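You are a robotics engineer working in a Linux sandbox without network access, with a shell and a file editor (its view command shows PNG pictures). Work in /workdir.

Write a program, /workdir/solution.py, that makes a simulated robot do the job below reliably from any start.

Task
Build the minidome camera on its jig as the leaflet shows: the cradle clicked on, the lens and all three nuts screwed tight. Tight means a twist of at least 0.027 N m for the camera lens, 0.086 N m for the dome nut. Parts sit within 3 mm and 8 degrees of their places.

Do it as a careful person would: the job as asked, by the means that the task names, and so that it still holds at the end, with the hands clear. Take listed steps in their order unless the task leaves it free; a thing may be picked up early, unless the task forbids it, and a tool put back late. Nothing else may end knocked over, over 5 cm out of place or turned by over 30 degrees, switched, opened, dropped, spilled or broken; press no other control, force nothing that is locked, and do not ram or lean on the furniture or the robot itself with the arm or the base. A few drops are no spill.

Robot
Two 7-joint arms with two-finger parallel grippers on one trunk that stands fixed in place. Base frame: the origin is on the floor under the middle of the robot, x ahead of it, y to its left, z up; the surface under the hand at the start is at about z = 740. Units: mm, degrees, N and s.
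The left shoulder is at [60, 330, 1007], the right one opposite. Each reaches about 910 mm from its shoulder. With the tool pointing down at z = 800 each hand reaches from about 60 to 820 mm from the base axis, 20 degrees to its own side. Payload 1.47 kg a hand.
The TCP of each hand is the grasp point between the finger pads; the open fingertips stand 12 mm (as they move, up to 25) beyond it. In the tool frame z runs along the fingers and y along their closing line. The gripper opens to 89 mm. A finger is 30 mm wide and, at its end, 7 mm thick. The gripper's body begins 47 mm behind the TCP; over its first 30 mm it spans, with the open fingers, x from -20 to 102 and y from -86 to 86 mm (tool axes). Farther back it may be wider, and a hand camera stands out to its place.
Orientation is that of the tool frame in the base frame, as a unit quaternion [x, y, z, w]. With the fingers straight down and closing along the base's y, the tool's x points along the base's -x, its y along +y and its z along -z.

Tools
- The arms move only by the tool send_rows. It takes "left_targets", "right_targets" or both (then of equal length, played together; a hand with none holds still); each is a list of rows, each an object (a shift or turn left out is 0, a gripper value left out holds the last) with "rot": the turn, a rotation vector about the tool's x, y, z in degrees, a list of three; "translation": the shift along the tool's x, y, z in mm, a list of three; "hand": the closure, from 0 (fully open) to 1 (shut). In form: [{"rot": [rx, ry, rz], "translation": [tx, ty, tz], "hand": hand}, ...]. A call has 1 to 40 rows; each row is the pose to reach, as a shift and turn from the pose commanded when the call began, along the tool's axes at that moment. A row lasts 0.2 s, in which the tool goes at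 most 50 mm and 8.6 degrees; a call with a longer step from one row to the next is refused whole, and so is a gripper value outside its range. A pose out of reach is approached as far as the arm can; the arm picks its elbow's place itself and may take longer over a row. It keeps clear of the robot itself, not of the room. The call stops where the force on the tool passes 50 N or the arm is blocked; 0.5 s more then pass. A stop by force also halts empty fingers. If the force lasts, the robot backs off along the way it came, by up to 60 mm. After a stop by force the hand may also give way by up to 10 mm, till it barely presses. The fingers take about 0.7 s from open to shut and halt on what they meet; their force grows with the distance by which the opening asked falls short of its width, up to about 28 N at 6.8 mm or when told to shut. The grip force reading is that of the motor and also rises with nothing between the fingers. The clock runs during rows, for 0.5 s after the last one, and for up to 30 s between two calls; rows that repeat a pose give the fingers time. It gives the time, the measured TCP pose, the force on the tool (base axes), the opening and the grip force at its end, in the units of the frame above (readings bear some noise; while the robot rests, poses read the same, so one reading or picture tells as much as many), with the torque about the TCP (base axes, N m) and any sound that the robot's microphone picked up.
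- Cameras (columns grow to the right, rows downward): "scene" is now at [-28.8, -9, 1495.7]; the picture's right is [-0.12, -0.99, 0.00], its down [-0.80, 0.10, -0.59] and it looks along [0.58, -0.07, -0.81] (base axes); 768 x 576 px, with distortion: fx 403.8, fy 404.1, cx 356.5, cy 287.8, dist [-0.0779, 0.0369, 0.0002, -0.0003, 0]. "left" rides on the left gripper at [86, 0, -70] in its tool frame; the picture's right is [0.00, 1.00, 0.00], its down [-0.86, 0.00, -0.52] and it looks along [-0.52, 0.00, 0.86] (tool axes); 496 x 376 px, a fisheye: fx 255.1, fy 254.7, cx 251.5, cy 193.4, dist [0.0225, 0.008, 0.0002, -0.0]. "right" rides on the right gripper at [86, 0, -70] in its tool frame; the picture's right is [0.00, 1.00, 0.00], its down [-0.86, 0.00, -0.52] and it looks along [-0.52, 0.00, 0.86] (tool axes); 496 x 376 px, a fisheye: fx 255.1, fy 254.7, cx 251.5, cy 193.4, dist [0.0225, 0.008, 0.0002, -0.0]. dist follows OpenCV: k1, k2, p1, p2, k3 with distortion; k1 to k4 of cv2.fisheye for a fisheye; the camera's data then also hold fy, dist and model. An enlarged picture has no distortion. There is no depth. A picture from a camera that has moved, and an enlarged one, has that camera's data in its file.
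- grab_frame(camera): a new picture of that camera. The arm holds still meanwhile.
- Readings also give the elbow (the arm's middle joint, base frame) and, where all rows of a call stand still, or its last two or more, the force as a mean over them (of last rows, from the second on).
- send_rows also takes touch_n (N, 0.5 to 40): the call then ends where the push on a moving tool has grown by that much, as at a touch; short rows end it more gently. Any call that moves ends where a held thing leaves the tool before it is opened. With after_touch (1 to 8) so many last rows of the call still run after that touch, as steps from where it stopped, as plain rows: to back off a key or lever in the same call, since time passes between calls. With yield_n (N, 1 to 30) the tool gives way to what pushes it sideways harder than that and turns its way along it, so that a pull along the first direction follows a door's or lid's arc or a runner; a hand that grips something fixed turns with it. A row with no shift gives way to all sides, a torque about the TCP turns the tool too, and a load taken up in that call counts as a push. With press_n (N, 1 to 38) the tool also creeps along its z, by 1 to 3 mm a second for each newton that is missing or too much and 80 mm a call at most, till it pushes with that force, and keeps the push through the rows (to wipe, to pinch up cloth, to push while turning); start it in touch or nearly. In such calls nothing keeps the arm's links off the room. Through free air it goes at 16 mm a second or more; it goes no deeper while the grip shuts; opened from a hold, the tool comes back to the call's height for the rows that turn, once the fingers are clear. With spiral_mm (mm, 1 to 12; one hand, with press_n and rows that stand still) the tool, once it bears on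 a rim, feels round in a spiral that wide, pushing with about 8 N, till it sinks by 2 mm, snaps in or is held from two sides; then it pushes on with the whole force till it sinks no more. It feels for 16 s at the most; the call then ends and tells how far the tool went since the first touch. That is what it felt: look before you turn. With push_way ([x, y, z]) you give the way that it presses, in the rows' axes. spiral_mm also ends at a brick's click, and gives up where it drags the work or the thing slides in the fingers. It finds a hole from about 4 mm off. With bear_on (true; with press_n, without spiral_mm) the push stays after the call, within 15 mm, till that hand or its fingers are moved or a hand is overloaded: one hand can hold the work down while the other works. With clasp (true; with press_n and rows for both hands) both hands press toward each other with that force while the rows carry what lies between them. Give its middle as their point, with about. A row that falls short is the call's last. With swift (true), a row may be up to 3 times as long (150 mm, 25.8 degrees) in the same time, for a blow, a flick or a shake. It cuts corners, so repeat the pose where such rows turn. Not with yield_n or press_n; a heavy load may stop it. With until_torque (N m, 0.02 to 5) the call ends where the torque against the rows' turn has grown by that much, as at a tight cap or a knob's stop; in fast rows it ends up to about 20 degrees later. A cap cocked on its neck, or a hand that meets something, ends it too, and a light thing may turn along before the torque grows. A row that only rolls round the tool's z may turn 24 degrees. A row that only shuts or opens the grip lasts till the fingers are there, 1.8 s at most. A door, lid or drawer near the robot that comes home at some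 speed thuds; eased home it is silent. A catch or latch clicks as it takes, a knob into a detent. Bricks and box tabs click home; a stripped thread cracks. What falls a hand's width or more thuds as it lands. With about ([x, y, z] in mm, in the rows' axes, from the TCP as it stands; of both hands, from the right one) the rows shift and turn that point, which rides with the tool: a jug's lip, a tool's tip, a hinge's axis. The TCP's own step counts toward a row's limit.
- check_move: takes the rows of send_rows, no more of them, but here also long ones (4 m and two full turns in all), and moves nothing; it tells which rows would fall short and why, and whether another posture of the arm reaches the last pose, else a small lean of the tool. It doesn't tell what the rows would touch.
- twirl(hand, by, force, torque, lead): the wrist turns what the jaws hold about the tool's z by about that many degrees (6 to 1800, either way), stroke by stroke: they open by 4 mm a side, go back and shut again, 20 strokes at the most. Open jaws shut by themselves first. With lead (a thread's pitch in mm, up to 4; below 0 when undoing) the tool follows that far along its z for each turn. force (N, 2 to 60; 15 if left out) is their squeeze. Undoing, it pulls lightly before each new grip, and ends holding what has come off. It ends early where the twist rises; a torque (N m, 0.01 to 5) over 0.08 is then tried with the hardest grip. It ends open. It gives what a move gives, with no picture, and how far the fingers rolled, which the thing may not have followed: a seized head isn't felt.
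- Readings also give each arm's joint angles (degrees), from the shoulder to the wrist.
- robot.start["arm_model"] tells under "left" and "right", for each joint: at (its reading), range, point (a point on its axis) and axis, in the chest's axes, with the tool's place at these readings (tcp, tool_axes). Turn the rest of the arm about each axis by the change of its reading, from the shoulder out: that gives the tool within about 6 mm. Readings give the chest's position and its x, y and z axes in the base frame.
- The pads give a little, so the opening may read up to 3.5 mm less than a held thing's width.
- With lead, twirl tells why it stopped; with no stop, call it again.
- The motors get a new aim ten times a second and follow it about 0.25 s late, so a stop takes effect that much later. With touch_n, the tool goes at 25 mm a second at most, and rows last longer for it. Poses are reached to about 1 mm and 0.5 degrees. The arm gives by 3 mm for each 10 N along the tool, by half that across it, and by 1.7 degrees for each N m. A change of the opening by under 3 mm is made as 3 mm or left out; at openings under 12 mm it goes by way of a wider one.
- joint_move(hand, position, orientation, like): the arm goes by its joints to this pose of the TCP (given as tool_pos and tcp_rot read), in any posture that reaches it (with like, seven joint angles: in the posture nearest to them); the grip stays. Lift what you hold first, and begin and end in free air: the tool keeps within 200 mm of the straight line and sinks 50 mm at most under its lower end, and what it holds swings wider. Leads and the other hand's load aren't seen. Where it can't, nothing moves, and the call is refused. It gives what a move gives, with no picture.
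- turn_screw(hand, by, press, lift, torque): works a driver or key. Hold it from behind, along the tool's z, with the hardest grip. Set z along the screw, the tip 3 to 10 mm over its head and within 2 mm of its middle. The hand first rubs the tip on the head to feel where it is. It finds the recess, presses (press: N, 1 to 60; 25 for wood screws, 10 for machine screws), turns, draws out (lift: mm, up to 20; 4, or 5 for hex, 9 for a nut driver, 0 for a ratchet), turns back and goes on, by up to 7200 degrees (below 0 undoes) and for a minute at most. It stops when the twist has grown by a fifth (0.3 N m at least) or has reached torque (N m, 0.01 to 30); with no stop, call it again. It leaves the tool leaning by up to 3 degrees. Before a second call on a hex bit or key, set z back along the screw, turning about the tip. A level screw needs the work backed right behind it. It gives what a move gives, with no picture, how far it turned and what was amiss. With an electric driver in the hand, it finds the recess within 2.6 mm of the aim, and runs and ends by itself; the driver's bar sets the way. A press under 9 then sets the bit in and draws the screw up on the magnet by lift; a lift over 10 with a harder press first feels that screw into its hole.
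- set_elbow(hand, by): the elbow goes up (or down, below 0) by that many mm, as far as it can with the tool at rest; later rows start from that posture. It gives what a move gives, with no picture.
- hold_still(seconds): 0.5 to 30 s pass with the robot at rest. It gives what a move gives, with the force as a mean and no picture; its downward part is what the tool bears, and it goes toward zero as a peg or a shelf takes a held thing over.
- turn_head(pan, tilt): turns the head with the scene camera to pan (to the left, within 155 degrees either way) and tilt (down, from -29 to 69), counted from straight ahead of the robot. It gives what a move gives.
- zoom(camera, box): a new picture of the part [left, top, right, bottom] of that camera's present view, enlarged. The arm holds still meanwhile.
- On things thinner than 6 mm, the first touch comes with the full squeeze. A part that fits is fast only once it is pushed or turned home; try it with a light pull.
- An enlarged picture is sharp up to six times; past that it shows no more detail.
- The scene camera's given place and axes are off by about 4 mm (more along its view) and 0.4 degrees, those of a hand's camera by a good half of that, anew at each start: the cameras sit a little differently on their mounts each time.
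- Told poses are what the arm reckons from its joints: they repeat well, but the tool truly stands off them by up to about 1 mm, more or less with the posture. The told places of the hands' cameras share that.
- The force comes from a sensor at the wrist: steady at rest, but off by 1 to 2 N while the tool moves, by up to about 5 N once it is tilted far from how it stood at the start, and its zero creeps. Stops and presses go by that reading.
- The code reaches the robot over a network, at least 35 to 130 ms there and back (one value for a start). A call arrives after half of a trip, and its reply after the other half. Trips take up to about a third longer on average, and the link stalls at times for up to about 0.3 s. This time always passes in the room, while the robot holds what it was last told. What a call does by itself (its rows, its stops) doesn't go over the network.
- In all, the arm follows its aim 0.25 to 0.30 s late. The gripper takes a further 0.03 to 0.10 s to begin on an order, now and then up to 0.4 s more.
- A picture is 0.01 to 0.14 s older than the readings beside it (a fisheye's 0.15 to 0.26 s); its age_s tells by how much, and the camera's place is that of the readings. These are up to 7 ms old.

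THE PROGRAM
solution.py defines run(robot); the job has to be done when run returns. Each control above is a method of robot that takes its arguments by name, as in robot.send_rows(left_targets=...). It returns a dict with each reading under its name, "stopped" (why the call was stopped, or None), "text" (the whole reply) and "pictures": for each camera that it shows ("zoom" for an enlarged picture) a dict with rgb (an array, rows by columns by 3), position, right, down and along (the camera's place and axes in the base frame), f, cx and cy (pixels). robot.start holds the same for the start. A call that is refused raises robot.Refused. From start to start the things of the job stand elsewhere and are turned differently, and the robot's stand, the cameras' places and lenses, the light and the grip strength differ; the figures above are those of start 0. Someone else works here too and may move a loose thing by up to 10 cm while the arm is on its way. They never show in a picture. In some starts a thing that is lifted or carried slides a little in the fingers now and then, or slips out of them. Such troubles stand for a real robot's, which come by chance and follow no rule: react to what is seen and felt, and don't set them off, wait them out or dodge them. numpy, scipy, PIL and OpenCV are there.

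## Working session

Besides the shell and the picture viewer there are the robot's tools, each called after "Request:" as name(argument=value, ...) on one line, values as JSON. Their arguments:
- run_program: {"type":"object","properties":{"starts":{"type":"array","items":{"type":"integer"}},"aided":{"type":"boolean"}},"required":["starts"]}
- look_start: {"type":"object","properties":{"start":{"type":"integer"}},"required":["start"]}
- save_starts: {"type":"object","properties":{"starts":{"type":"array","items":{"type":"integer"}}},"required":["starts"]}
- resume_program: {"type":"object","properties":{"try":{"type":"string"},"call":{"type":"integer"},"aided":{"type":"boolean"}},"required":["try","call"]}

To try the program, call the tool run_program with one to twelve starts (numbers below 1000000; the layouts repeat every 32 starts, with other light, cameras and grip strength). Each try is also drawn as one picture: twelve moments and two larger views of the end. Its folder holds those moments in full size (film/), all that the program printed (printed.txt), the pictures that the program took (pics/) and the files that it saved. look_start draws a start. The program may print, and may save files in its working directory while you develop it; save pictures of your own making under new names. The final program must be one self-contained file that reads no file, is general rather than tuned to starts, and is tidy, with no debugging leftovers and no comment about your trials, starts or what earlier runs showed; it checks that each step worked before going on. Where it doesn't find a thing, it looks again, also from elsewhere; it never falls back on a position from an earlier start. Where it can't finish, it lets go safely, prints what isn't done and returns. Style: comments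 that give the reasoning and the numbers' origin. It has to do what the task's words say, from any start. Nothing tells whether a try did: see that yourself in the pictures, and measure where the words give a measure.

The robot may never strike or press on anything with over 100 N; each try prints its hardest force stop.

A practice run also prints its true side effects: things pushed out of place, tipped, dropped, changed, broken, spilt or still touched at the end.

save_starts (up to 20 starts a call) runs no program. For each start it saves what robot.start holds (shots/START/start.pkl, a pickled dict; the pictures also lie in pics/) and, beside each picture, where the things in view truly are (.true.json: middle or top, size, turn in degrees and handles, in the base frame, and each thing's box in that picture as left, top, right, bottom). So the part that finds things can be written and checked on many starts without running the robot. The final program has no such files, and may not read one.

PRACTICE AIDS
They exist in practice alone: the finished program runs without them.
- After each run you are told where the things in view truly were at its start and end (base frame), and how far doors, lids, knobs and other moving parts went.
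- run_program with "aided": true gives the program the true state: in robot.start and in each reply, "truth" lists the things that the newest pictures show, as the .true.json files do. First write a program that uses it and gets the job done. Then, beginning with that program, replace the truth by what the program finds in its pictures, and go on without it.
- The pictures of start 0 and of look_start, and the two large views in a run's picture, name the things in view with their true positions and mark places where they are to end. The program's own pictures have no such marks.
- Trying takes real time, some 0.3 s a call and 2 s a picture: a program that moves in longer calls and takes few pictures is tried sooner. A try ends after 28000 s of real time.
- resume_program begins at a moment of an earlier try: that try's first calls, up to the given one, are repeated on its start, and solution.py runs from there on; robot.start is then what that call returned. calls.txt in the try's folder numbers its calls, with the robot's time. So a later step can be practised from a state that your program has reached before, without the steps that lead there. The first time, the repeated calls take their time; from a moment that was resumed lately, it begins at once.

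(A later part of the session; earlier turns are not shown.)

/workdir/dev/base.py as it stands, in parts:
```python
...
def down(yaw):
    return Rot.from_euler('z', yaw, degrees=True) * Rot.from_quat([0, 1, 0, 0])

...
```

```bash
mkdir -p /workdir/src; cd /workdir/src; cat > 10_geom.py <<'E'
import numpy as np
import cv2
from scipy import ndimage
from scipy.optimize import least_squares
from scipy.spatial.transform import Rotation


# ---------------------------------------------------------------- poses (4 x 4 matrices, mm and degrees)

def shift(x=0.0, y=0.0, z=0.0):
    pose = np.eye(4)
    pose[:3, 3] = x, y, z
    return pose


def turn(x=0.0, y=0.0, z=0.0):
    """A pure turn, given as a rotation vector."""
    pose = np.eye(4)
    pose[:3, :3] = cv2.Rodrigues(np.radians([x, y, z]).astype(float))[0]
    return pose


def upright(place, yaw=0.0):
    return shift(*place) @ turn(z=yaw)


def inverse(pose):
    back = np.eye(4)
    back[:3, :3] = pose[:3, :3].T
    back[:3, 3] = -pose[:3, :3].T @ pose[:3, 3]
    return back


def carry(pose, points):
    return np.asarray(points, float) @ pose[:3, :3].T + pose[:3, 3]


def rotvec(pose):
    return np.degrees(Rotation.from_matrix(pose[:3, :3]).as_rotvec())


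def yaw_of(pose):
    return np.degrees(np.arctan2(pose[1, 0] - pose[0, 1], pose[0, 0] + pose[1, 1]))


def lean_of(pose):
    """Angle between the pose's z axis and the vertical, whether it points up or down."""
    return np.degrees(np.arccos(min(1.0, abs(pose[2, 2]))))


def nudged(pose, step):
    """The pose shifted by step[:3] and turned about its own origin by step[3:], both along the base axes."""
    moved = turn(*step[3:]) @ pose
    moved[:3, 3] = pose[:3, 3] + step[:3]
    return moved


def gap(start, end):
    """The step for which nudged(start, step) is end."""
    return np.r_[end[:3, 3] - start[:3, 3], rotvec(end @ inverse(start))]


def raised(pose, height):
    return shift(z=height) @ pose


def wrapped(angle, period=360.0):
    return (angle + period / 2) % period - period / 2


def polar(radius, angle):
    return radius * np.array([np.cos(np.radians(angle)), np.sin(np.radians(angle))])


def norm(vector):
    return float(np.linalg.norm(vector))


E
cat > 20_solid.py <<'E'
# ---------------------------------------------------------------- shapes

class Solid:
    """A profile of (radius, height) corners, listed anticlockwise, swept round an upright axis.

    With a core (half sizes in x and y) the sweep follows a rectangle at that radius from the core:
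    its corners are round, or sharp if square is set. That covers discs, rings, boxes, trays and lugs.
    """

    def __init__(self, profile, at=None, core=(0.0, 0.0), square=False):
        self.profile = np.array(profile, float)
        self.at = np.eye(4) if at is None else at
        self.back = inverse(self.at)
        self.core, self.square = np.array(core, float), square
        self.low = np.r_[-self.core - self.profile[:, 0].max(), self.profile[:, 1].min()]
        self.high = np.r_[self.core + self.profile[:, 0].max(), self.profile[:, 1].max()]

    def contains(self, points):
        local = carry(self.back, points)
        inside = np.all((local > self.low) & (local < self.high), axis=1)
        local = local[inside]
        out = np.maximum(np.abs(local[:, :2]) - self.core, 0.0)
        radius = (out.max(axis=1) if self.square else np.hypot(*out.T)) + 1e-6
        odd = np.zeros(len(local), bool)
        for (r0, z0), (r1, z1) in zip(self.profile, np.roll(self.profile, -1, axis=0)):
            if z0 != z1:
                spans = (local[:, 2] >= z0) != (local[:, 2] >= z1)
                odd ^= spans & (radius < r0 + (local[:, 2] - z0) * (r1 - r0) / (z1 - z0))
        inside[inside] = odd
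        return inside

    def _round_trip(self, radius, spacing):
        """Points of the sweep at one radius, and the outward direction at each."""
        points, outward = [], []
        sides = self.core + (radius if self.square else 0.0)
        for quarter in range(4):
            normal = np.round(polar(1, 90 * quarter))
            length = sides[1 - quarter % 2]
            count = int(round(2 * length / spacing))
            along = ((np.arange(count) + 0.5) / max(count, 1) * 2 - 1) * length
            points.append(normal * (self.core + radius) + np.outer(along, [-normal[1], normal[0]]))
            outward.append(np.tile(normal, (count, 1)))
            if not self.square:
                count = max(2, int(round(radius * np.pi / 2 / spacing)))
                arc = polar(1, 90 * (quarter + (np.arange(count) + 0.5) / count)).T
                points.append(np.sign(arc) * self.core + radius * arc)
                outward.append(arc)
        return np.vstack(points), np.vstack(outward)

    def edges(self, eye, spacing):
        """Points on all creases and on the outline seen from eye: (point, direction, a point just inside)."""
        eye = carry(self.back, eye)
        found = []
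        before, after = np.roll(self.profile, 1, axis=0), np.roll(self.profile, -1, axis=0)
        for earlier, corner, later in zip(before, self.profile, after):
            come, go = corner - earlier, later - corner
            come, go = come / norm(come), go / norm(go)
            if corner[0] > 0:
                flat, outward = self._round_trip(corner[0], spacing)
                inward = np.array([-come[1] - go[1], come[0] + go[0]])
                ones = np.ones((len(flat), 1))
                found.append((np.c_[flat, corner[1] * ones], np.c_[-outward[:, 1], outward[:, 0], 0 * ones],
                              np.c_[inward[0] * outward, inward[1] * ones]))
            if go[1] == 0 or max(corner[0], later[0]) == 0:
                continue
            count = max(1, int(round(norm(later - corner) / spacing)))
            line = corner + np.outer((np.arange(count) + 0.5) / count, later - corner)
            for signs in ((1, 1), (-1, 1), (-1, -1), (1, -1)):
                ways = [np.array(signs, float)] if self.square else self._grazing(eye, signs, line.mean(0), go)
                for way in ways:
                    found.append((np.c_[self.core * signs + np.outer(line[:, 0], way), line[:, 1]],
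                                  np.tile(np.r_[go[0] * way, go[1]], (count, 1)),
                                  np.tile(np.r_[-go[1] * way, go[0]], (count, 1))))
        points, directions, inward = (np.vstack(column) for column in zip(*found))
        return carry(self.at, points), directions @ self.at[:3, :3].T, carry(self.at, points + 0.2 * inward)

    def _grazing(self, eye, signs, middle, slope):
        """Directions, within one round corner, in which a line of sight grazes the flank."""
        toward = eye[:2] - self.core * signs
        cosine = (middle[0] - slope[0] / slope[1] * (middle[1] - eye[2])) / max(norm(toward), 1e-6)
        if abs(cosine) >= 1:
            return []
        bearing, spread = np.degrees(np.arctan2(toward[1], toward[0])), np.degrees(np.arccos(cosine))
        return [way for way in (polar(1, bearing + spread), polar(1, bearing - spread)) if np.all(way * signs > 0)]


def rod(radius, bottom, top, at=None, chamfer=0.0, **shape):
    cap = [(radius, top - chamfer), (radius - chamfer, top)] if chamfer else [(radius, top)]
    return Solid([(0, bottom), (radius, bottom), *cap, (0, top)], at, **shape)


def box(length, width, bottom, top, at=None, chamfer=0.0):
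    half = min(length, width) / 2
    return rod(half, bottom, top, at, chamfer, core=(length / 2 - half, width / 2 - half), square=True)


def inside_any(solids, points):
    inside = np.zeros(len(points), bool)
    for solid in solids:
        inside |= solid.contains(points)
    return inside


def moved(solids, pose):
    return [Solid(s.profile, pose @ s.at, s.core, s.square) for s in solids]


def in_sight(points, eye, solids):
    """Which points the eye can see: steps along each line of sight, finer near the point."""
    toward = eye - points
    toward /= np.linalg.norm(toward, axis=1, keepdims=True)
    steps = np.r_[0.3, 0.7, 1.2, 2:12:1.0, 12:40:2.0, 40:120:4.0]
    free = np.ones(len(points), bool)
    for solid in solids:
        # Only the lines that cross the solid's bounding box need to be stepped along.
        start, way = carry(solid.back, points), toward @ solid.at[:3, :3] + 1e-9
        first, second = (solid.low - start) / way, (solid.high - start) / way
        enter, leave = np.minimum(first, second).max(axis=1), np.maximum(first, second).min(axis=1)
        line, step = np.nonzero((steps > enter[:, None]) & (steps < leave[:, None]) & free[:, None])
        free[line[solid.contains(points[line] + toward[line] * steps[step, None])]] = False
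    return free


def visible_edges(solids, eye, spacing, blockers=()):
    """Points and directions of the edges that the eye sees; seams within a joined body are no edges."""
    points, directions = [], []
    for solid in solids:
        on_edge, direction, within = solid.edges(eye, spacing)
        real = ~inside_any([other for other in solids if other is not solid], within)
        points.append(on_edge[real])
        directions.append(direction[real])
    points, directions = np.vstack(points), np.vstack(directions)
    seen = in_sight(points, eye, [*solids, *blockers])
    return points[seen], directions[seen]


E
cat > 40_view.py <<'E'
# ---------------------------------------------------------------- pictures and model fitting

class View:
    """One picture with the camera that took it. The correction acts in the camera's own frame."""

    def __init__(self, picture, correction=np.eye(4)):
        self.rgb = picture['rgb']
        self.told = np.eye(4)
        self.told[:3] = np.column_stack([picture[key] for key in ('right', 'down', 'along', 'position')])
        self.told[:3, :3] = Rotation.from_matrix(self.told[:3, :3]).as_matrix()
        self.pose = self.told @ correction
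        self.focus = np.array([picture['f'], picture.get('fy', picture['f'])])
        self.centre = np.array([picture['cx'], picture['cy']])
        self.model, self.dist = picture.get('model'), picture.get('dist')
        self.size = np.array(self.rgb.shape[1::-1])
        self.smooth = cv2.GaussianBlur(self.rgb.astype(np.float32), (0, 0), 0.9)
        # Most of any picture is plain surface, so its median slope is the slope that grain alone gives.
        self.grain = float(np.median(np.linalg.norm(self.smooth[2:] - self.smooth[:-2], axis=2))) / 2

    @property
    def eye(self):
        return self.pose[:3, 3]

    def project(self, points, pose=None):
        local = carry(inverse(self.pose if pose is None else pose), np.atleast_2d(points))
        flat = local[:, :2] / np.maximum(local[:, 2:], 1e-3)
        if self.model == 'fisheye':
            off = np.hypot(*local[:, :2].T)[:, None] + 1e-9
            angle = np.arctan2(off, local[:, 2:])
            flat = local[:, :2] / off * angle * np.polyval([*self.dist[::-1], 1], angle ** 2)
        elif self.model:
            flat *= np.polyval([self.dist[4], self.dist[1], self.dist[0], 1], (flat ** 2).sum(axis=1))[:, None]
        return flat * self.focus + self.centre

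    def shows(self, pixels, margin=0):
        return np.all((pixels >= margin) & (pixels <= self.size - 1 - margin), axis=1)

    def scale(self, point):
        """Pixels per mm at a point."""
        return self.focus[0] / carry(inverse(self.pose), point)[2]

    def sample(self, pixels):
        """Colours at a rows x columns x 2 array of pixel positions."""
        pixels = pixels.astype(np.float32)
        return cv2.remap(self.smooth, pixels[..., 0], pixels[..., 1], cv2.INTER_LINEAR,
                         borderMode=cv2.BORDER_REPLICATE)


class Trace:
    """The visible edges of a shape in one view, each with the image edge that lies next to it."""

    def __init__(self, view, solids, pose, blockers=(), pixels_apart=5.0):
        self.view = view
        back = inverse(pose)
        spacing = pixels_apart / view.scale(pose[:3, 3])
        self.points, self.directions = visible_edges(solids, carry(back, view.eye), spacing, moved(blockers, back))
        shown = view.shows(view.project(carry(pose, self.points)), 4)
        self.points, self.directions = self.points[shown], self.directions[shown]
        self.lay(pose)

    def lay(self, pose):
        self.pixels = self.view.project(carry(pose, self.points))
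        along = self.view.project(carry(pose, self.points + 0.1 * self.directions)) - self.pixels
        self.along = along / (np.linalg.norm(along, axis=1, keepdims=True) + 1e-9)
        self.across = self.along[:, ::-1] * [1, -1]

    def match(self, pose, reach):
        """Looks across each edge for a step in colour, preferring clear steps that lie near."""
        self.lay(pose)
        half = int(np.ceil(reach)) + 2
        offsets = np.arange(-half, half + 1)
        grid = self.pixels[:, None] + offsets[:, None] * self.across[:, None]
        strip = sum(self.view.sample(grid + side * self.along[:, None]) for side in (-1.5, 0.0, 1.5)) / 3
        slope = np.linalg.norm(strip[:, 2:] - strip[:, :-2], axis=2) / 2
        left, middle, right = slope[:, :-2], slope[:, 1:-1], slope[:, 2:]
        peak = (middle > left) & (middle >= right) & (middle > 2.5 * self.view.grain)
        where = offsets[2:-2] + 0.5 * (right - left) / np.maximum(2 * middle - left - right, 1e-6) * peak
        clear = middle / (middle + 6 * self.view.grain) * peak
        best = np.arange(len(where)), np.argmax(clear * np.exp(-(where / reach) ** 2), axis=1)
        self.offset, self.weight = where[best], clear[best]
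        self.found = self.pixels + self.offset[:, None] * self.across

    def misses(self, pose, camera=None):
        """Distances in pixels from the matched image edges to the shape's edges at another pose."""
        return ((self.view.project(carry(pose, self.points), camera) - self.found) * self.across).sum(axis=1)

    def support(self):
        """The share of the edges that lie on an image edge."""
        return float(np.mean((self.weight > 0) & (np.abs(self.offset) < 1.2))) if len(self.points) else 0.0


def adjust(traces, misses, spread, reach):
    """One robust Gauss-Newton step for misses(step), held to zero by the prior spread of each unknown."""
    spread = np.array(spread, float)
    free = np.nonzero(spread)[0]
    miss = misses(np.zeros(len(spread)))
    slopes = np.column_stack([(misses(0.01 * np.eye(len(spread))[k]) - miss) / 0.01 for k in free])
    clear = np.concatenate([trace.weight for trace in traces])
    step = np.zeros(len(free))
    for _ in range(4):
        weight = clear / (1 + ((miss + slopes @ step) / (0.35 * reach)) ** 2) ** 2
        information = slopes.T @ (slopes * weight[:, None]) + np.diag(spread[free] ** -2.0)
        step = -np.linalg.solve(information, slopes.T @ (weight * miss))
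    whole = np.zeros(len(spread))
    whole[free] = step
    return whole


def fit(view, solids, pose, spread, blockers=(), reaches=(5, 3, 2, 1.5)):
    """Draws a shape onto the image's edges. Returns its pose and the share of edges that agree."""
    for reach in reaches:
        trace = Trace(view, solids, pose, blockers)
        if len(trace.points) < 12:
            return pose, 0.0
        for _ in range(3):
            trace.match(pose, reach)
            pose = nudged(pose, adjust([trace], lambda step: trace.misses(nudged(pose, step)), spread, reach))
    trace.match(pose, reaches[-1])
    return pose, trace.support()


def search(view, solids, pose, distance, yaws=(0.0,), blockers=()):
    """The best of all level shifts up to distance and of the given turns, by the slopes across the shape's edges."""
    shrink = min(1.0, 2.5 / view.scale(pose[:3, 3]))      # 2.5 px a mm is fine enough to start a fit from
    small = cv2.resize(view.smooth, None, fx=shrink, fy=shrink, interpolation=cv2.INTER_AREA)
    slope_x, slope_y = cv2.Sobel(small, -1, 1, 0) / 8, cv2.Sobel(small, -1, 0, 1) / 8
    origin = view.project(pose[:3, 3])[0]
    per_mm = (view.project(pose[:3, 3] + np.eye(3)[:2]) - origin).T * shrink
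    half = int(distance * np.linalg.norm(per_mm, 2)) + 1
    layers = []
    for angle in np.arange(12) * 15.0:
        cosine, sine = polar(1, angle)
        across = np.linalg.norm(cosine * slope_x + sine * slope_y, axis=2)
        along = np.linalg.norm(cosine * slope_y - sine * slope_x, axis=2)
        lined_up = np.maximum(across - 1.5 * along, 0)
        layer = cv2.GaussianBlur(lined_up / (lined_up + 10 * view.grain), (0, 0), 1.0)
        layers.append(np.pad(layer, half))
    moves = np.stack(np.meshgrid(*[np.arange(-half, half + 1)] * 2), axis=-1) @ np.linalg.inv(per_mm).T
    allowed = np.linalg.norm(moves, axis=2) <= distance
    best = (-1.0, pose)
    for yaw in yaws:
        tried = nudged(pose, [0, 0, 0, 0, 0, yaw])
        trace = Trace(view, solids, tried, blockers, pixels_apart=5 / shrink)
        bins = np.round(np.degrees(np.arctan2(trace.across[:, 1], trace.across[:, 0])) / 15).astype(int) % 12
        score = np.zeros(allowed.shape, np.float32)
        for (column, row), k in zip(np.round((trace.pixels + 0.5) * shrink - 0.5).astype(int), bins):
            score += layers[k][row:row + 2 * half + 1, column:column + 2 * half + 1]
        score *= allowed / max(len(bins), 1)
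        top = np.unravel_index(np.argmax(score), score.shape)
        if score[top] > best[0]:
            best = (float(score[top]), shift(*moves[top]) @ tried)
    return best[1], best[0]


E
cat > ../dev/shapes0.py <<'E'
def radial(r, a): return turn(z=a) @ shift(r)
SH = dict(
 jig=[box(154, 160, -11, 0), *[rod(3.5, 0, 0.8, shift(x, y)) for x in (-68, 68) for y in (-71, 71)],
      *[rod(4, 0, 11, shift(*p), 1.5) for p in [(50, 13.5), (50, -13.5), (22, 41.5), (22, -41.5), (-17, 52), (-17, -52), (-40.5, 38.3), (-40.5, -38.3)]]],
 base=[Solid([(0, 0), (42, 0), (42, 12), (35, 12), (35, 15), (32, 15), (32, 3), (0, 3)]),
       *[rod(8.5, 0, 12, radial(48, a), core=(6, 0)) for a in (0, 120, 240)],
       *[rod(2.5, 12, 31, radial(54, a), 1) for a in (0, 120, 240)],
       *[Solid([(0, 3), (4.2, 3), (4.2, 11), (2, 11), (2, 16), (1, 18), (0, 18)], shift(*p)) for p in ((15, 15), (-6, -15))],
       *[rod(3, 3, 11, shift(*p)) for p in ((15, -15), (-15, 15), (-16, -15))],
       Solid([(0, 0), (5, 0), (5, 12), (3, 17), (0, 17)], shift(-41.5, 0, 6) @ turn(y=-90))],
 ring=[Solid([(36, 0), (41, 0), (41, 4), (36, 4)])],
 board=[box(42, 42, 0, 1.6), box(14, 14, 1.6, 11.6, chamfer=1.2), box(4, 18, 1.6, 6.6, shift(-18.2, 3)),
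        box(12, 5, 1.6, 2.6, shift(-2, 17.4)), box(4.5, 12, 1.6, 2.6, shift(17.4, 0)), box(8, 5, 1.6, 2.6, shift(8.3, -17))],
 cradle=[box(22, 22, 0, 10), Solid([(0, 10), (14.8, 10), (14.8, 19), (13.6, 19), (12.3, 17.7), (12.3, 12), (0, 12)], square=True)],
 block=[box(24, 24, 0, 15), Solid([(6, 15), (8.3, 15), (8.3, 20), (7, 20), (6, 19)])],
 lens=[Solid([(0, 0), (6, 0), (6, 4), (8, 4), (8, 18), (6.2, 18), (0, 18)])],
 ir=[Solid([(9, 0), (20, 0), (20, 7), (9, 7)])],
 hood=[Solid([(8.5, 0), (12.5, 0), (12.5, 11), (9.7, 11), (8.5, 9.8)])],
 cover=[Solid([(35, 0), (42, 0), (42, 6), (29, 14), (26, 14), (26, 8), (35, 5)]), *[Solid([(3.2, 0), (8.5, 0), (8.5, 5), (3.2, 5)], radial(54, a)) for a in (0, 120, 240)]],
 nut=[Solid([(2.7, 0), (6, 0), (6, 3), (8, 3), (8, 14), (2.7, 14)])],
)
E
cat > ../dev/lib.py <<'E'
import glob, pickle, os, time, json
_here = os.path.dirname(os.path.abspath(__file__))
for _f in sorted(glob.glob(_here + '/../src/[0-9]*.py')): exec(compile(open(_f).read(), _f, 'exec'))
np.set_printoptions(precision=2, suppress=True, linewidth=170)
def draw(view, items, k=1):
    im = cv2.resize(view.rgb[:, :, ::-1], None, fx=k, fy=k, interpolation=cv2.INTER_CUBIC)
    for solids, pose, blockers in items:
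        t = Trace(view, solids, pose, blockers)
        if not len(t.points): continue
        t.match(pose, 1.5)
        for p, w, o in zip(t.pixels, t.weight, t.offset):
            cv2.circle(im, tuple(np.round(((p + .5) * k - .5) * 16).astype(int)), 14, (0, 255, 0) if w > 0 and abs(o) < 1.2 else (0, 0, 255), -1, cv2.LINE_AA, 4)
    return im
def mosaic(ims, cols, out):
    H = max(i.shape[0] for i in ims); W = max(i.shape[1] for i in ims)
    M = np.zeros((H * ((len(ims) + cols - 1) // cols), W * cols, 3), np.uint8)
    for k, im in enumerate(ims): M[k // cols * H:k // cols * H + im.shape[0], k % cols * W:k % cols * W + im.shape[1]] = im
    cv2.imwrite(out, M)
E
cd ..; cat > /tmp/t.py <<'E'
import sys; sys.path.insert(0,'dev')
from lib import *
exec(open('dev/shapes0.py').read())
P=dict(jig=(651,-40,751,0),base=(452,-53,740,183),board=(607,177,740,60),cradle=(541,70,740,94),block=(340,188,740,99),ir=(361,-315,740,0),hood=(840,-314,740,0),cover=(742,-190,740,17),nut=(577,-159,740,0),ring=(748,151,752,0))
ims=[]
for n,p in P.items():
    v=View(pickle.load(open(f'runs/003_start0/{n}1.pkl','rb')))
    t0=time.time()
    T,s=search(v,SH[n],upright(p[:3],p[3]),8,(-3,0,3)); t1=time.time()
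    T,q=fit(v,SH[n],T,[5,5,5,0,0,5 if n in('jig','base','board','cradle','block','cover') else 0])
    print(n,T[:3,3],yaw_of(T).round(1),round(s,2),round(q,2),round(v.grain,2),'t',round(t1-t0,2),round(time.time()-t1,2))
    ims.append(cv2.resize(draw(v,[(SH[n],T,())]),(380,380),interpolation=cv2.INTER_AREA))
mosaic(ims,4,'pics/a.png')
for i in range(0,16,3):
    d=pickle.load(open(f'shots/{i}/start.pkl','rb'))
    for h in ('left','right'):
        T=np.eye(4); T[:3,:3]=Rotation.from_quat(d[h+'_tcp_rot']).as_matrix(); T[:3,3]=d[h+'_tool_pos']
        M=inverse(T)@View(d['pictures'][h]).told; print(i,h,M[:3,3],rotvec(M),d['pictures'][h]['cx'],d['pictures'][h]['dist'])
E
python3 /tmp/t.py
```

```text
jig [650.07 -41.3  752.44] -0.0 0.38 0.76 1.25 t 0.26 0.09
base [452.44 -54.   739.94] -176.9 0.39 0.7 1.18 t 0.2 0.12
board [608.73 177.93 738.52] 59.7 0.64 0.74 0.45 t 0.04 0.04
cradle [543.11  70.89 738.28] 94.0 0.55 0.69 0.41 t 0.02 0.03
block [342.28 188.35 739.52] 98.8 0.62 0.6 0.44 t 0.02 0.03
ir [ 361.97 -315.6   740.15] -3.0 0.51 0.74 0.8 t 0.02 0.02
hood [ 839.48 -315.22  740.58] 0.0 0.37 0.51 0.75 t 0.02 0.02
cover [ 736.28 -192.17  739.35] 15.9 0.23 0.45 1.01 t 0.13 0.05
nut [ 574.28 -161.17  743.82] -3.0 0.43 0.45 0.73 t 0.02 0.02
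ring [749.61 150.42 751.32] 3.0 0.62 0.83 0.89 t 0.08 0.02
0 left [ 85.    -0.16 -69.6 ] [-24.35 -24.48  87.69] 251.5 [ 0.02  0.01  0.   -0.  ]
0 right [ 84.8  -0.3 -70. ] [-24.41 -24.5   87.64] 251.5 [ 0.02  0.01  0.   -0.  ]
3 left [ 85.8  -0.8 -69.7] [-24.46 -24.32  87.49] 251.5 [ 0.02  0.01  0.   -0.  ]
3 right [ 85.46  -0.5  -69.97] [-24.4  -24.38  87.54] 251.5 [ 0.02  0.01  0.   -0.  ]
6 left [ 86.1    0.39 -69.9 ] [-24.5  -24.39  87.43] 251.5 [ 0.02  0.01  0.   -0.  ]
6 right [ 86.4   0.  -70.1] [-24.4  -24.46  87.45] 251.5 [ 0.02  0.01  0.   -0.  ]
9 left [ 84.96  -0.3  -69.97] [-24.3  -24.39  87.54] 251.5 [ 0.02  0.01  0.   -0.  ]
9 right [ 84.88  -0.04 -70.16] [-24.43 -24.48  87.6 ] 251.5 [ 0.02  0.01  0.   -0.  ]
12 left [ 84.96   0.23 -69.97] [-24.46 -24.39  87.57] 251.5 [ 0.02  0.01  0.   -0.  ]
12 right [ 85.5   0.3 -69.9] [-24.56 -24.39  87.63] 251.5 [ 0.02  0.01  0.   -0.  ]
15 left [ 85.3   -0.32 -70.  ] [-24.38 -24.53  87.57] 251.5 [ 0.02  0.01  0.   -0.  ]
15 right [ 85.1  -0.8 -70.2] [-24.37 -24.43  87.51] 251.5 [ 0.02  0.01  0.   -0.  ]
```

View /workdir/pics/a.png

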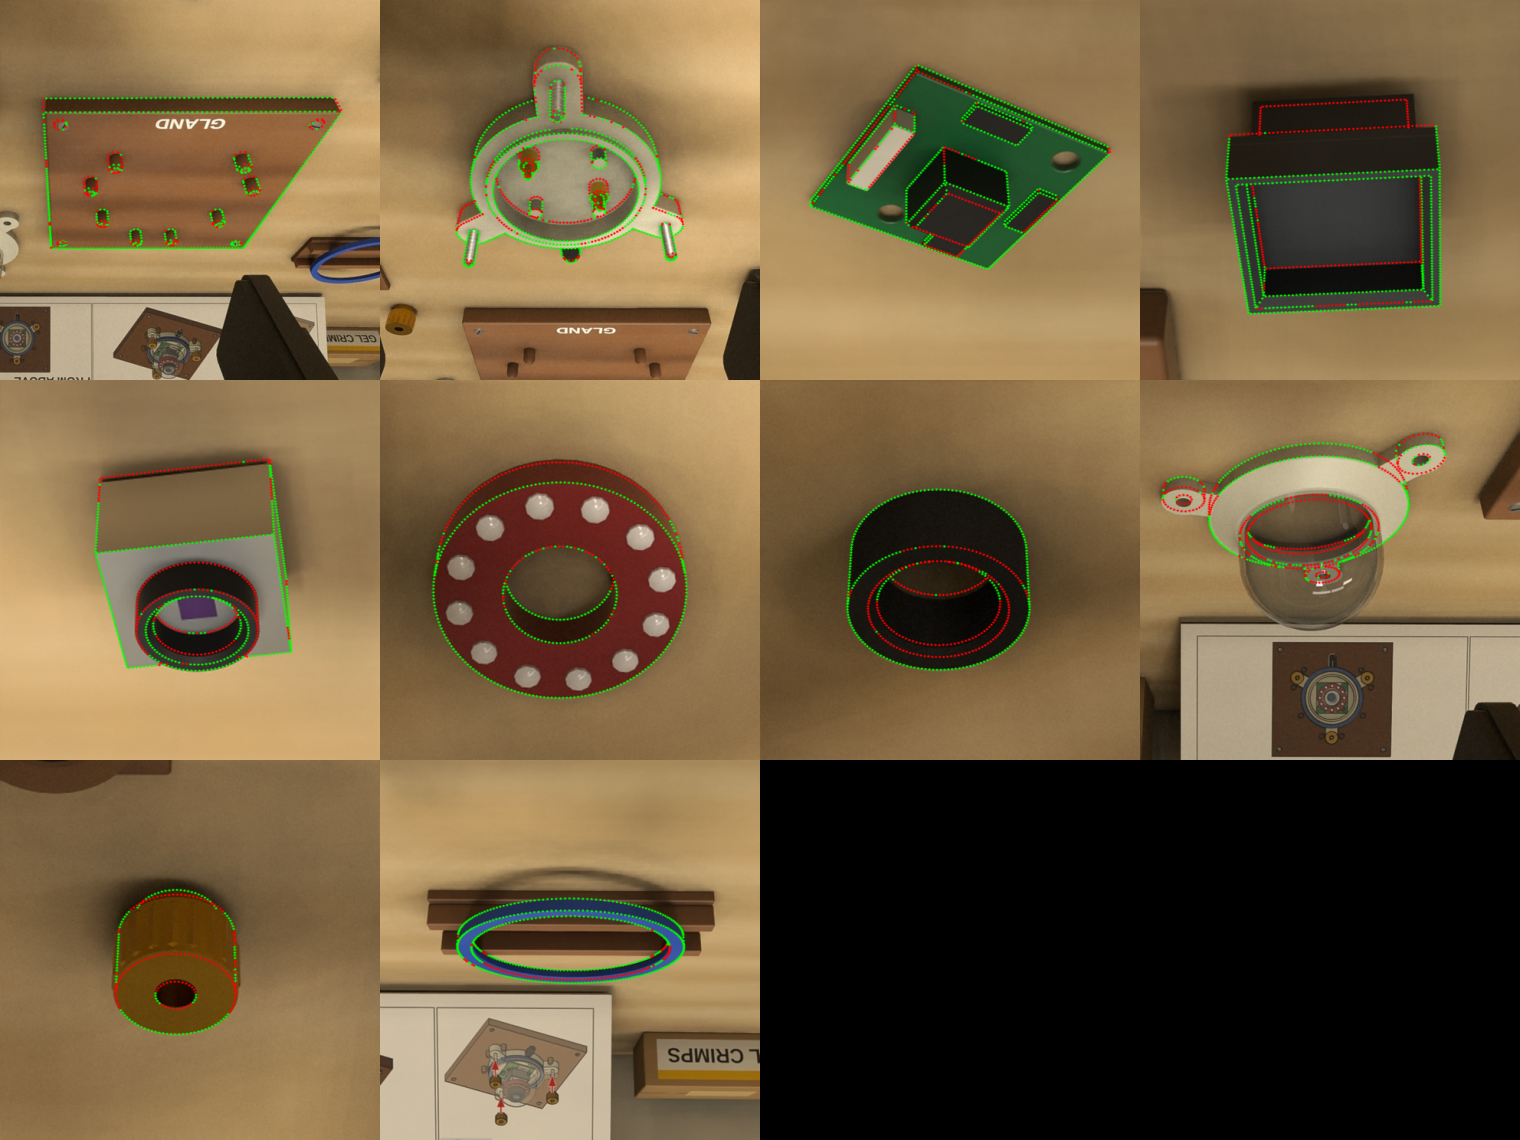

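```bash
cd /workdir/src; cat > 50_arm.py <<'E'
# ---------------------------------------------------------------- the arm as a model

# Balls that cover the links: (joint that carries it, x, y, z, radius), from the shoulder with all joints at zero.
# The forearm's housing stands out 120 mm to the right of the elbow; that is what would meet the side wall.
LINK_BALLS = np.array([(3, 20, 0, 250, 58), (3, 52, 5, 293, 58), (4, 52, -65, 293, 58), (4, 20, -72, 345, 52),
                       (4, -15, -68, 390, 50), (4, -25, -20, 420, 50), (5, -25, 0, 480, 48), (5, -25, -25, 540, 44),
                       (5, -25, -45, 590, 42), (5, -25, -40, 635, 44), (6, -25, 10, 635, 50), (6, -95, 0, 630, 50),
                       (6, -101, 0, 680, 48)], float)
# The same for the gripper, in the tool frame: body, hand camera and its stalk, and the box on the far side.
HAND_BALLS = np.array([(0, 0, -150, 48), (0, 15, -110, 38), (0, -15, -110, 38), (0, 18, -72, 27), (0, -18, -72, 27),
                       (88, 0, -76, 22), (58, 0, -98, 14), (-40, 0, -84, 22), (-40, 0, -104, 22)], float)
JOINT_MARGIN = 6.0      # degrees kept from a joint's end; beyond it the robot would swing the elbow on its own
TURN_WEIGHT = 200.0     # mm that one radian of the tool counts for when a pose is solved


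def tip_depth(opening):
    """How far the fingertips stand beyond the TCP: they ride on 52 mm links, farthest out at 20 mm opening."""
    return 25.3 - 52.0 + np.sqrt(52.0 ** 2 - (opening / 2 - 10.0) ** 2)


def finger_balls(opening):
    """Balls over the pads, their carriers and the knuckles, in the tool frame."""
    half, tip = opening / 2, tip_depth(opening)
    one = [(x, half + 3.5, tip - 4.5, 4.5) for x in (-11, -4, 4, 11)]
    one += [(x, half + 4.5, tip - back, 7.5) for x in (-8, 8) for back in (15, 29)]
    one += [(0, half + 14, tip - 46, 15), (0, half + 28, tip - 68, 15)]
    return np.vstack([one, np.array(one) * [1, -1, 1, 1]])


class Chain:
    """Forward and inverse kinematics from the robot's own arm model."""

    def __init__(self, model, chest):
        self.at = np.array(model['at'], float)
        self.low, self.high = np.array(model['range'], float).T
        self.points = carry(chest, model['point'])
        axes = np.array(model['axis']) @ chest[:3, :3].T
        self.axes = axes / np.linalg.norm(axes, axis=1, keepdims=True)
        self.cross = np.cross(np.eye(3)[None], self.axes[:, None])
        self.cross_twice = self.cross @ self.cross
        self.tool = np.eye(4)
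        self.tool[:3, :3] = Rotation.from_matrix(np.array(model['tool_axes']).T).as_matrix()
        self.tool[:3, 3] = model['tcp']
        self.tool = chest @ self.tool
        self.shoulder = self.points[0]
        self.carrier = LINK_BALLS[:, 0].astype(int) - 1
        stretched = self.frames(np.zeros(7))
        self.balls = np.array([np.r_[carry(inverse(stretched[k]), self.shoulder + ball[1:4]), 1]
                               for k, ball in zip(self.carrier, LINK_BALLS)])
        # The two arms count their rolls in opposite senses.
        self.senses = np.sign(np.einsum('kij,kj->ki', stretched[:, :3, :3], self.axes).sum(axis=1))

    def frames(self, joints):
        angle = np.radians(joints - self.at)[:, None, None]
        frames = np.tile(np.eye(4), (7, 1, 1))
        frames[:, :3, :3] += np.sin(angle) * self.cross + (1 - np.cos(angle)) * self.cross_twice
        frames[:, :3, 3] = self.points - np.einsum('kij,kj->ki', frames[:, :3, :3], self.points)
        for k in range(1, 7):
            frames[k] = frames[k - 1] @ frames[k]
        return frames

    def pose(self, joints):
        return self.frames(joints)[-1] @ self.tool

    def _linearise(self, joints, target):
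        frames = self.frames(joints)
        tool = frames[-1] @ self.tool
        axes = np.einsum('kij,kj->ki', frames[:, :3, :3], self.axes)
        arms = tool[:3, 3] - np.einsum('kij,kj->ki', frames[:, :3, :3], self.points) - frames[:, :3, 3]
        swept = axes[:, [1, 2, 0]] * arms[:, [2, 0, 1]] - axes[:, [2, 0, 1]] * arms[:, [1, 2, 0]]
        twist = cv2.Rodrigues(target[:3, :3] @ tool[:3, :3].T)[0][:, 0]
        return np.vstack([swept.T, TURN_WEIGHT * axes.T]), np.r_[target[:3, 3] - tool[:3, 3], TURN_WEIGHT * twist]

    def solve(self, joints, target, rounds=12):
        """The nearest posture at the target, by the least joint motion as the robot does it; None if out of reach."""
        joints = np.array(joints, float)
        for _ in range(rounds):
            slopes, miss = self._linearise(joints, target)
            if norm(miss) < 0.5:
                return joints
            step = np.degrees(slopes.T @ np.linalg.solve(slopes @ slopes.T + 25 * np.eye(6), miss))
            joints += step * min(1.0, 25 / np.abs(step).max())
        return None

    def sound(self, joints):
        """Off the joints' ends, and with the elbow bent enough (25 degrees; 23 is straight... ) to move every way."""
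        return (joints is not None and joints[3] > 36
                and np.all((joints > self.low + JOINT_MARGIN) & (joints < self.high - JOINT_MARGIN)))

    def postures(self, target):
        """Elbow-up postures at the target, with the elbow swung in steps to both sides."""
        out = target[:3, 3] - self.shoulder
        bearing = np.degrees(np.arctan2(out[1], out[0]))
        seed = self.senses * [bearing, 15, 0, 110, 0, 55, 0]
        plain = self.pose(seed)
        seed[6] = self.senses[6] * rotvec(inverse(plain) @ target)[2]
        middle = self.solve(seed, target, 40)
        if middle is None:
            return []
        found = [middle]
        for side in (1, -1):
            joints, way = middle, side * self.senses * [1, 0, -1, 0, 0, 0, 0]
            for _ in range(8):
                free = np.linalg.svd(self._linearise(joints, target)[0])[2][-1]
                way = free * np.sign(free @ way)
                joints = self.solve(joints + 20 * way, target)
                if joints is None:
                    break
                found.append(joints)
        found = [np.r_[joints[:6], wrapped(joints[6])] for joints in found]
        return [joints for joints in found if self.sound(joints) and abs(joints[2]) < 100]

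    def link_balls(self, joints):
        return np.c_[np.einsum('kij,kj->ki', self.frames(joints)[self.carrier], self.balls)[:, :3], LINK_BALLS[:, 4]]


E
cd ..; cat > dev/collect.py <<'E'

def down(yaw): return turn(z=yaw) @ turn(y=180)
def tool_of(o, h):
    T = np.eye(4); T[:3, :3] = Rotation.from_quat(o[h + '_tcp_rot']).as_matrix(); T[:3, 3] = o[h + '_tool_pos']; return T

def run(robot):
    import pickle, time
    t0 = time.time()
    S = dict(o=robot.start)
    ch = {h: Chain(robot.start['arm_model'][h], shift(0, 0, 1007)) for h in ('left', 'right')}
    mount = {h: inverse(tool_of(robot.start, h)) @ View(robot.start['pictures'][h]).told for h in ch}
    truth = {t['name']: t for t in robot.start['truth']}
    wall = truth['blue sealing ring']['centre'][1] - 639
    def best(h, T):
        c = [(min(b[:, 1] - b[:, 3]) - wall, q) for q in ch[h].postures(T) for b in [ch[h].link_balls(q)]]
        c = [(abs(q[2]), q) for m, q in c if m > 35]
        return min(c, key=lambda a: a[0])[1] if c else None
    def jm(h, T):
        q = best(h, T)
        if q is None: return False
        try: S['o'] = robot.joint_move(hand=h, position=T[:3, 3].tolist(), orientation=Rotation.from_matrix(T[:3, :3]).as_quat().tolist(), like=q.tolist())
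        except robot.Refused as e: print('refused', e); return False
        d = np.abs(np.array(S['o'][h + '_joint angles']) - q).max()
        if d > 3 or S['o']['stopped']: print('jm', d, S['o']['stopped'], q.round(), S['o'][h + '_joint angles'])
        return True
    def rows(h, T, hand=None, hold=2):
        D = inverse(tool_of(S['o'], h)) @ T; rv = rotvec(D); n = int(max(norm(D[:3, 3]) / 45, norm(rv) / 8)) + 1
        rr = [dict(translation=(D[:3, 3] * min(k, n) / n).tolist(), rot=(rv * min(k, n) / n).tolist(), **({} if hand is None else {'hand': hand})) for k in range(1, n + hold + 1)]
        S['o'] = robot.send_rows(**{h + '_targets': rr})
        if S['o']['stopped']: print(S['o']['stopped'])
    def shot(h, P, rad, name, actor=None):
        v = View(robot.start['pictures'][h]); cam = tool_of(S['o'], h) @ mount[h]
        u = v.project(P, cam)[0]; w = max(rad / norm(P - cam[:3, 3]) * 255, 35)
        o = robot.zoom(camera=h, box=[int(max(0, u[0] - w)), int(max(0, u[1] - w)), int(min(495, u[0] + w)), int(min(375, u[1] + w))])
        pic = o['pictures']['zoom']; pic['tool'] = tool_of(S['o'], actor or h); pic['w'] = S['o'][(actor or h) + '_width']; pic['q'] = S['o'][h + '_joint angles']; pic['keys'] = list(o.keys())
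        pickle.dump(pic, open(name + '.pkl', 'wb'))
    jm('left', shift(280, 520, 950) @ down(-30)); jm('right', shift(200, -200, 880) @ down(-60))
    o = robot.grab_frame(camera='scene'); pickle.dump(o['pictures']['scene'], open('scene.pkl', 'wb'))
    jig = np.array(truth['blue sealing ring']['centre']) + [-97, -191, -3]
    names = dict(base='dome base', board='camera board', cradle='sensor cradle', block='sensor block', lens='camera lens', ir='infrared ring', hood='lens hood', cover='dome cover', nut='dome nut')
    want = {450: ['base', 'cradle', 'nut', 'jig'], 613: ['block', 'hood', 'lens', 'ir', 'nut'], 445: ['board', 'block'], 612: ['cover', 'block']}[int(truth['dome base']['centre'][0])]
    for n in want:
        if n == 'jig': P, rad, top = jig, 105, 765
        else:
            t = min([t for t in robot.start['truth'] if t['name'] == names[n]], key=lambda t: abs(t['centre'][1] + 100) + t['centre'][0])
            P, rad, top = np.array(t['centre']), t['size'][0] * .62 + 10, t['foot_top_z'][1]
        h = 'right' if n != 'board' else 'left'
        if h == 'left': jm('right', shift(200, -200, 880) @ down(-60))
        k = 0
        for yaw, tilt in ((-15, 0), (-100, 0), (-185, 0), (-270, 0), (-230, 25), (-140, 25), (-50, 25)):
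            T = shift(P[0], P[1], top + 45 + (30 if rad > 60 else 0)) @ down(yaw - (30 if h == 'left' else 0)) @ turn(y=-tilt) @ shift(0, 0, -20)
            if tilt: T = shift(*P) @ down(yaw - (30 if h == 'left' else 0)) @ turn(y=-tilt) @ shift(0, 0, -120)
            if not jm(h, T): print('no', n, yaw, tilt); continue
            rows(h, T); shot(h, P, rad, '%s_%d' % (n, k)); k += 1
            if n in ('nut', 'board') and k in (1, 3):
                for hand in ((0, .45, .8) if k == 1 else (.6,)):
                    rows(h, T, hand, 5); shot(h, carry(T, [0, 0, 12]), 62 - 40 * hand, 'fing_%s_%d_%d' % (h, k, hand * 100))
                rows(h, T, 0)
        rows(h, raised(tool_of(S['o'], h), 40))
        if h == 'left': jm('left', shift(280, 520, 950) @ down(-30))
    if 'jig' in want:
        jm('right', shift(450, -120, 900) @ down(-90))
        T = shift(450, -120, 925) @ down(-90) @ turn(y=-59) @ turn(y=-31) @ shift(0, 0, -290) @ turn(y=31) @ shift(-86, 0, 70)
        S['o'] = robot.joint_move(hand='left', position=T[:3, 3].tolist(), orientation=Rotation.from_matrix(T[:3, :3]).as_quat().tolist())
        for hand in (0, .5, .75):
            rows('right', shift(450, -120, 900) @ down(-90), hand, 5); shot('left', np.array([450, -120, 935.]), 100, 'side_%d' % (hand * 100), 'right')
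    print('real', time.time() - t0, time.process_time())
E
cat src/10* src/40* src/50* dev/collect.py > solution.py
```

```text
(no output)
```

Request:
run_program(starts=[0,2,13,7], aided=true)

```text
start 0: the program ran to its end; ended at 133 s after 103 calls; force stops 0; side effects: none; picture: runs/005_start0/film.png
truly, at the start (base frame, mm): dome base middle [450.0, -53.0, 756.0], turned 93.0 degrees; blue sealing ring middle [748.0, 151.0, 754.0], turned -90.0 degrees; camera board middle [607.0, 177.0, 746.0], turned -30.0 degrees; sensor block middle [340.0, 188.0, 750.0], turned 99.0 degrees; infrared ring middle [361.0, -315.0, 744.0], turned -104.0 degrees; lens hood middle [840.0, -314.0, 745.0], turned -23.0 degrees; dome cover middle [746.0, -187.0, 768.0], turned -73.0 degrees; sensor cradle middle [541.0, 70.0, 749.0], turned 94.0 degrees; camera lens middle [558.0, -299.0, 749.0], turned 53.0 degrees; dome nut middle [711.0, -382.0, 747.0], turned -92.0 degrees; dome nut middle [666.0, -344.0, 747.0], turned -66.0 degrees; dome nut middle [577.0, -159.0, 747.0], turned 57.0 degrees
truly, at the end (base frame, mm): dome base middle [450.0, -53.0, 756.0], turned 93.0 degrees; blue sealing ring middle [748.0, 151.0, 754.0], turned -90.0 degrees; camera board middle [607.0, 177.0, 746.0], turned -30.0 degrees; sensor block middle [340.0, 188.0, 750.0], turned 99.0 degrees; infrared ring middle [361.0, -315.0, 744.0], turned -104.0 degrees; lens hood middle [840.0, -314.0, 745.0], turned -23.0 degrees; dome cover middle [746.0, -187.0, 768.0], turned -73.0 degrees; sensor cradle middle [541.0, 70.0, 749.0], turned 94.0 degrees; camera lens middle [558.0, -299.0, 749.0], turned 53.0 degrees; dome nut middle [711.0, -382.0,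 747.0], turned -92.0 degrees; dome nut middle [666.0, -344.0, 747.0], turned -66.0 degrees; dome nut middle [577.0, -159.0, 747.0], turned 57.0 degrees
jm 3.2428392490342666 None [   4.  -73.   40.  172.   39.   80. -111.] [7.0, -71.4, 37.1, 172.5, 35.9, 77.4, -108.1]
jm 3.599391865252487 None [ 35.   9.  -0. 124.   0.  47. -45.] [38.9, 9.0, -3.6, 123.8, 0.8, 47.1, -45.0]
jm 3.396214187611962 None [ 35.   9.  -0. 124.   0.  47.  40.] [38.7, 9.1, -3.4, 123.5, 0.7, 47.4, 40.0]
jm 3.596674761266918 None [ 35.   9.  -0. 124.   0.  47. 125.] [38.9, 9.0, -3.6, 123.7, 0.9, 47.3, 124.9]
no cradle -140 25
no jig -140 25
real 149.0315661430359 1.247114764

start 2: the program ran to its end; ended at 150 s after 120 calls; force stops 0; side effects: none; picture: runs/005_start2/film.png
truly, at the start (base frame, mm): dome base middle [613.0, 140.0, 756.0], turned -105.0 degrees; blue sealing ring middle [748.0, 151.0, 754.0], turned -90.0 degrees; camera board middle [649.0, 291.0, 746.0], turned -125.0 degrees; sensor block middle [410.0, -2.0, 750.0], turned 89.0 degrees; infrared ring middle [484.0, -208.0, 744.0], turned -78.0 degrees; lens hood middle [459.0, -21.0, 745.0], turned -96.0 degrees; dome cover middle [735.0, -265.0, 768.0], turned 50.0 degrees; sensor cradle middle [777.0, 10.0, 749.0], turned 45.0 degrees; camera lens middle [510.0, 138.0, 749.0], turned -172.0 degrees; dome nut middle [501.0, -130.0, 747.0], turned -13.0 degrees; dome nut middle [764.0, -47.0, 747.0], turned -26.0 degrees; dome nut middle [537.0, -248.0, 747.0], turned 145.0 degrees
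truly, at the end (base frame, mm): dome base middle [613.0, 140.0, 756.0], turned -105.0 degrees; blue sealing ring middle [748.0, 151.0, 754.0], turned -90.0 degrees; camera board middle [649.0, 291.0, 746.0], turned -125.0 degrees; sensor block middle [410.0, -2.0, 750.0], turned 89.0 degrees; infrared ring middle [484.0, -208.0, 744.0], turned -78.0 degrees; lens hood middle [459.0, -21.0, 745.0], turned -96.0 degrees; dome cover middle [735.0, -265.0, 768.0], turned 50.0 degrees; sensor cradle middle [777.0, 10.0, 749.0], turned 45.0 degrees; camera lens middle [510.0, 138.0, 749.0], turned -172.0 degrees; dome nut middle [501.0, -130.0, 747.0], turned -13.0 degrees; dome nut middle [764.0, -47.0, 747.0], turned -26.0 degrees; dome nut middle [537.0, -248.0, 747.0], turned 145.0 degrees; green power lead middle [579.0, 569.0, 743.0]; green power plug middle [660.0, 491.0, 746.0], turned -90.0 degrees; yellow network plug middle [662.0, 426.0, 746.0], turned -90.0 degrees
jm 3.1188159356333003 None [   4.  -73.   40.  172.   39.   80. -111.] [6.9, -71.4, 37.3, 172.5, 36.1, 77.4, -108.3]
no lens -140 25
jm 3.3536297388972294 None [ 16.   9.  -0. 134.   0.  37.  21.] [19.4, 9.1, -3.3, 134.2, 1.0, 36.7, 20.4]
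jm 3.798999479212234 None [ 16.   9.  -0. 134.   0.  37. 106.] [19.8, 9.1, -3.8, 134.3, 1.1, 36.6, 105.2]
jm 3.3278070798516826 None [ 33.   1.  -1. 139. -38.  43. -69.] [29.6, 0.6, 2.3, 139.2, -37.8, 43.3, -69.7]
real 160.60681247711182 1.388280201

start 13: the program ran to its end; ended at 73 s after 50 calls; force stops 0; side effects: none; picture: runs/005_start13/film.png
truly, at the start (base frame, mm): dome base middle [445.0, -121.0, 756.0], turned 163.0 degrees; blue sealing ring middle [748.0, 51.0, 754.0], turned -90.0 degrees; camera board middle [640.0, 147.0, 746.0], turned 22.0 degrees; sensor block middle [657.0, 12.0, 750.0], turned 164.0 degrees; infrared ring middle [600.0, -416.0, 744.0], turned 124.0 degrees; lens hood middle [664.0, -342.0, 745.0], turned -33.0 degrees; dome cover middle [481.0, -488.0, 768.0], turned -21.0 degrees; sensor cradle middle [783.0, 253.0, 749.0], turned -76.0 degrees; camera lens middle [775.0, -180.0, 749.0], turned 104.0 degrees; dome nut middle [718.0, -280.0, 747.0], turned -1.0 degrees; dome nut middle [770.0, -546.0, 747.0], turned -106.0 degrees; dome nut middle [586.0, -261.0, 747.0], turned 88.0 degrees; yellow network plug middle [661.0, 326.0, 746.0], turned -90.0 degrees; drying sachet carton middle [878.0, -514.0, 757.0], turned -152.0 degrees
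truly, at the end (base frame, mm): dome base middle [445.0, -121.0, 756.0], turned 163.0 degrees; blue sealing ring middle [748.0, 51.0, 754.0], turned -90.0 degrees; camera board middle [640.0, 147.0, 746.0], turned 22.0 degrees; sensor block middle [657.0, 12.0, 750.0], turned 164.0 degrees; infrared ring middle [600.0, -416.0, 744.0], turned 124.0 degrees; lens hood middle [664.0, -342.0, 745.0], turned -33.0 degrees; dome cover middle [481.0, -488.0, 768.0], turned -21.0 degrees; sensor cradle middle [783.0, 253.0, 749.0], turned -76.0 degrees; camera lens middle [775.0, -180.0, 749.0], turned 104.0 degrees; dome nut middle [718.0, -280.0, 747.0], turned -1.0 degrees; dome nut middle [770.0, -546.0, 747.0], turned -106.0 degrees; dome nut middle [586.0, -261.0, 747.0], turned 88.0 degrees; yellow network plug middle [661.0, 326.0, 746.0], turned -90.0 degrees; leaflet middle [923.0, -148.0, 873.0], turned -89.0 degrees; green power lead middle [579.0, 469.0, 743.0]; green power plug middle [660.0, 391.0, 746.0], turned -90.0 degrees
no board -140 25
no block -230 25
no block -140 25
real 84.66827917098999 0.755555669

start 7: the program ran to its end; ended at 63 s after 41 calls; force stops 0; side effects: none; picture: runs/005_start7/film.png
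truly, at the start (base frame, mm): dome base middle [612.0, 276.0, 756.0], turned -171.0 degrees; blue sealing ring middle [748.0, 151.0, 754.0], turned -90.0 degrees; camera board middle [657.0, 143.0, 746.0], turned -162.0 degrees; sensor block middle [510.0, 16.0, 750.0], turned -171.0 degrees; infrared ring middle [716.0, -371.0, 744.0], turned -55.0 degrees; lens hood middle [609.0, -427.0, 745.0], turned -142.0 degrees; dome cover middle [562.0, -304.0, 768.0], turned 161.0 degrees; sensor cradle middle [786.0, 363.0, 749.0], turned -117.0 degrees; camera lens middle [746.0, -39.0, 749.0], turned 49.0 degrees; dome nut middle [634.0, -159.0, 747.0], turned 99.0 degrees; dome nut middle [439.0, -316.0, 747.0], turned -79.0 degrees; dome nut middle [776.0, -100.0, 747.0], turned 46.0 degrees; drying sachet carton middle [878.0, -414.0, 757.0], turned -152.0 degrees; yellow network plug middle [662.0, 426.0, 746.0], turned -90.0 degrees
truly, at the end (base frame, mm): dome base middle [612.0, 276.0, 756.0], turned -171.0 degrees; blue sealing ring middle [748.0, 151.0, 754.0], turned -90.0 degrees; camera board middle [657.0, 143.0, 746.0], turned -162.0 degrees; sensor block middle [510.0, 16.0, 750.0], turned -171.0 degrees; infrared ring middle [716.0, -371.0, 744.0], turned -55.0 degrees; lens hood middle [609.0, -427.0, 745.0], turned -142.0 degrees; dome cover middle [562.0, -304.0, 768.0], turned 161.0 degrees; sensor cradle middle [786.0, 363.0, 749.0], turned -117.0 degrees; camera lens middle [746.0, -39.0, 749.0], turned 49.0 degrees; dome nut middle [634.0, -159.0, 747.0], turned 99.0 degrees; dome nut middle [439.0, -316.0, 747.0], turned -79.0 degrees; dome nut middle [776.0, -100.0, 747.0], turned 46.0 degrees; green power lead middle [579.0, 569.0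, 743.0]; green power plug middle [660.0, 491.0, 746.0], turned -90.0 degrees; yellow network plug middle [662.0, 426.0, 746.0], turned -90.0 degrees
jm 3.537828993835118 None [   4.  -73.   40.  172.   39.   80. -111.] [7.3, -71.5, 36.9, 172.6, 35.8, 77.4, -108.0]
jm 5.296791003268267 None [   3.   11.    0.  116.    0.   52. -162.] [-2.1, 11.1, 5.3, 116.6, -1.2, 52.2, -161.3]
no cover -230 25
jm 3.626363984445696 None [ 17.   3.  -2. 134. -37.  39. -86.] [13.7, 2.7, 1.1, 133.7, -37.8, 38.5, -86.3]
no block -140 25
real 68.50009393692017 0.699141334
```

```bash
cd /workdir; ls runs
```

```text
002_start0
003_start0
004_start0
005_start0
005_start13
005_start2
005_start7
```

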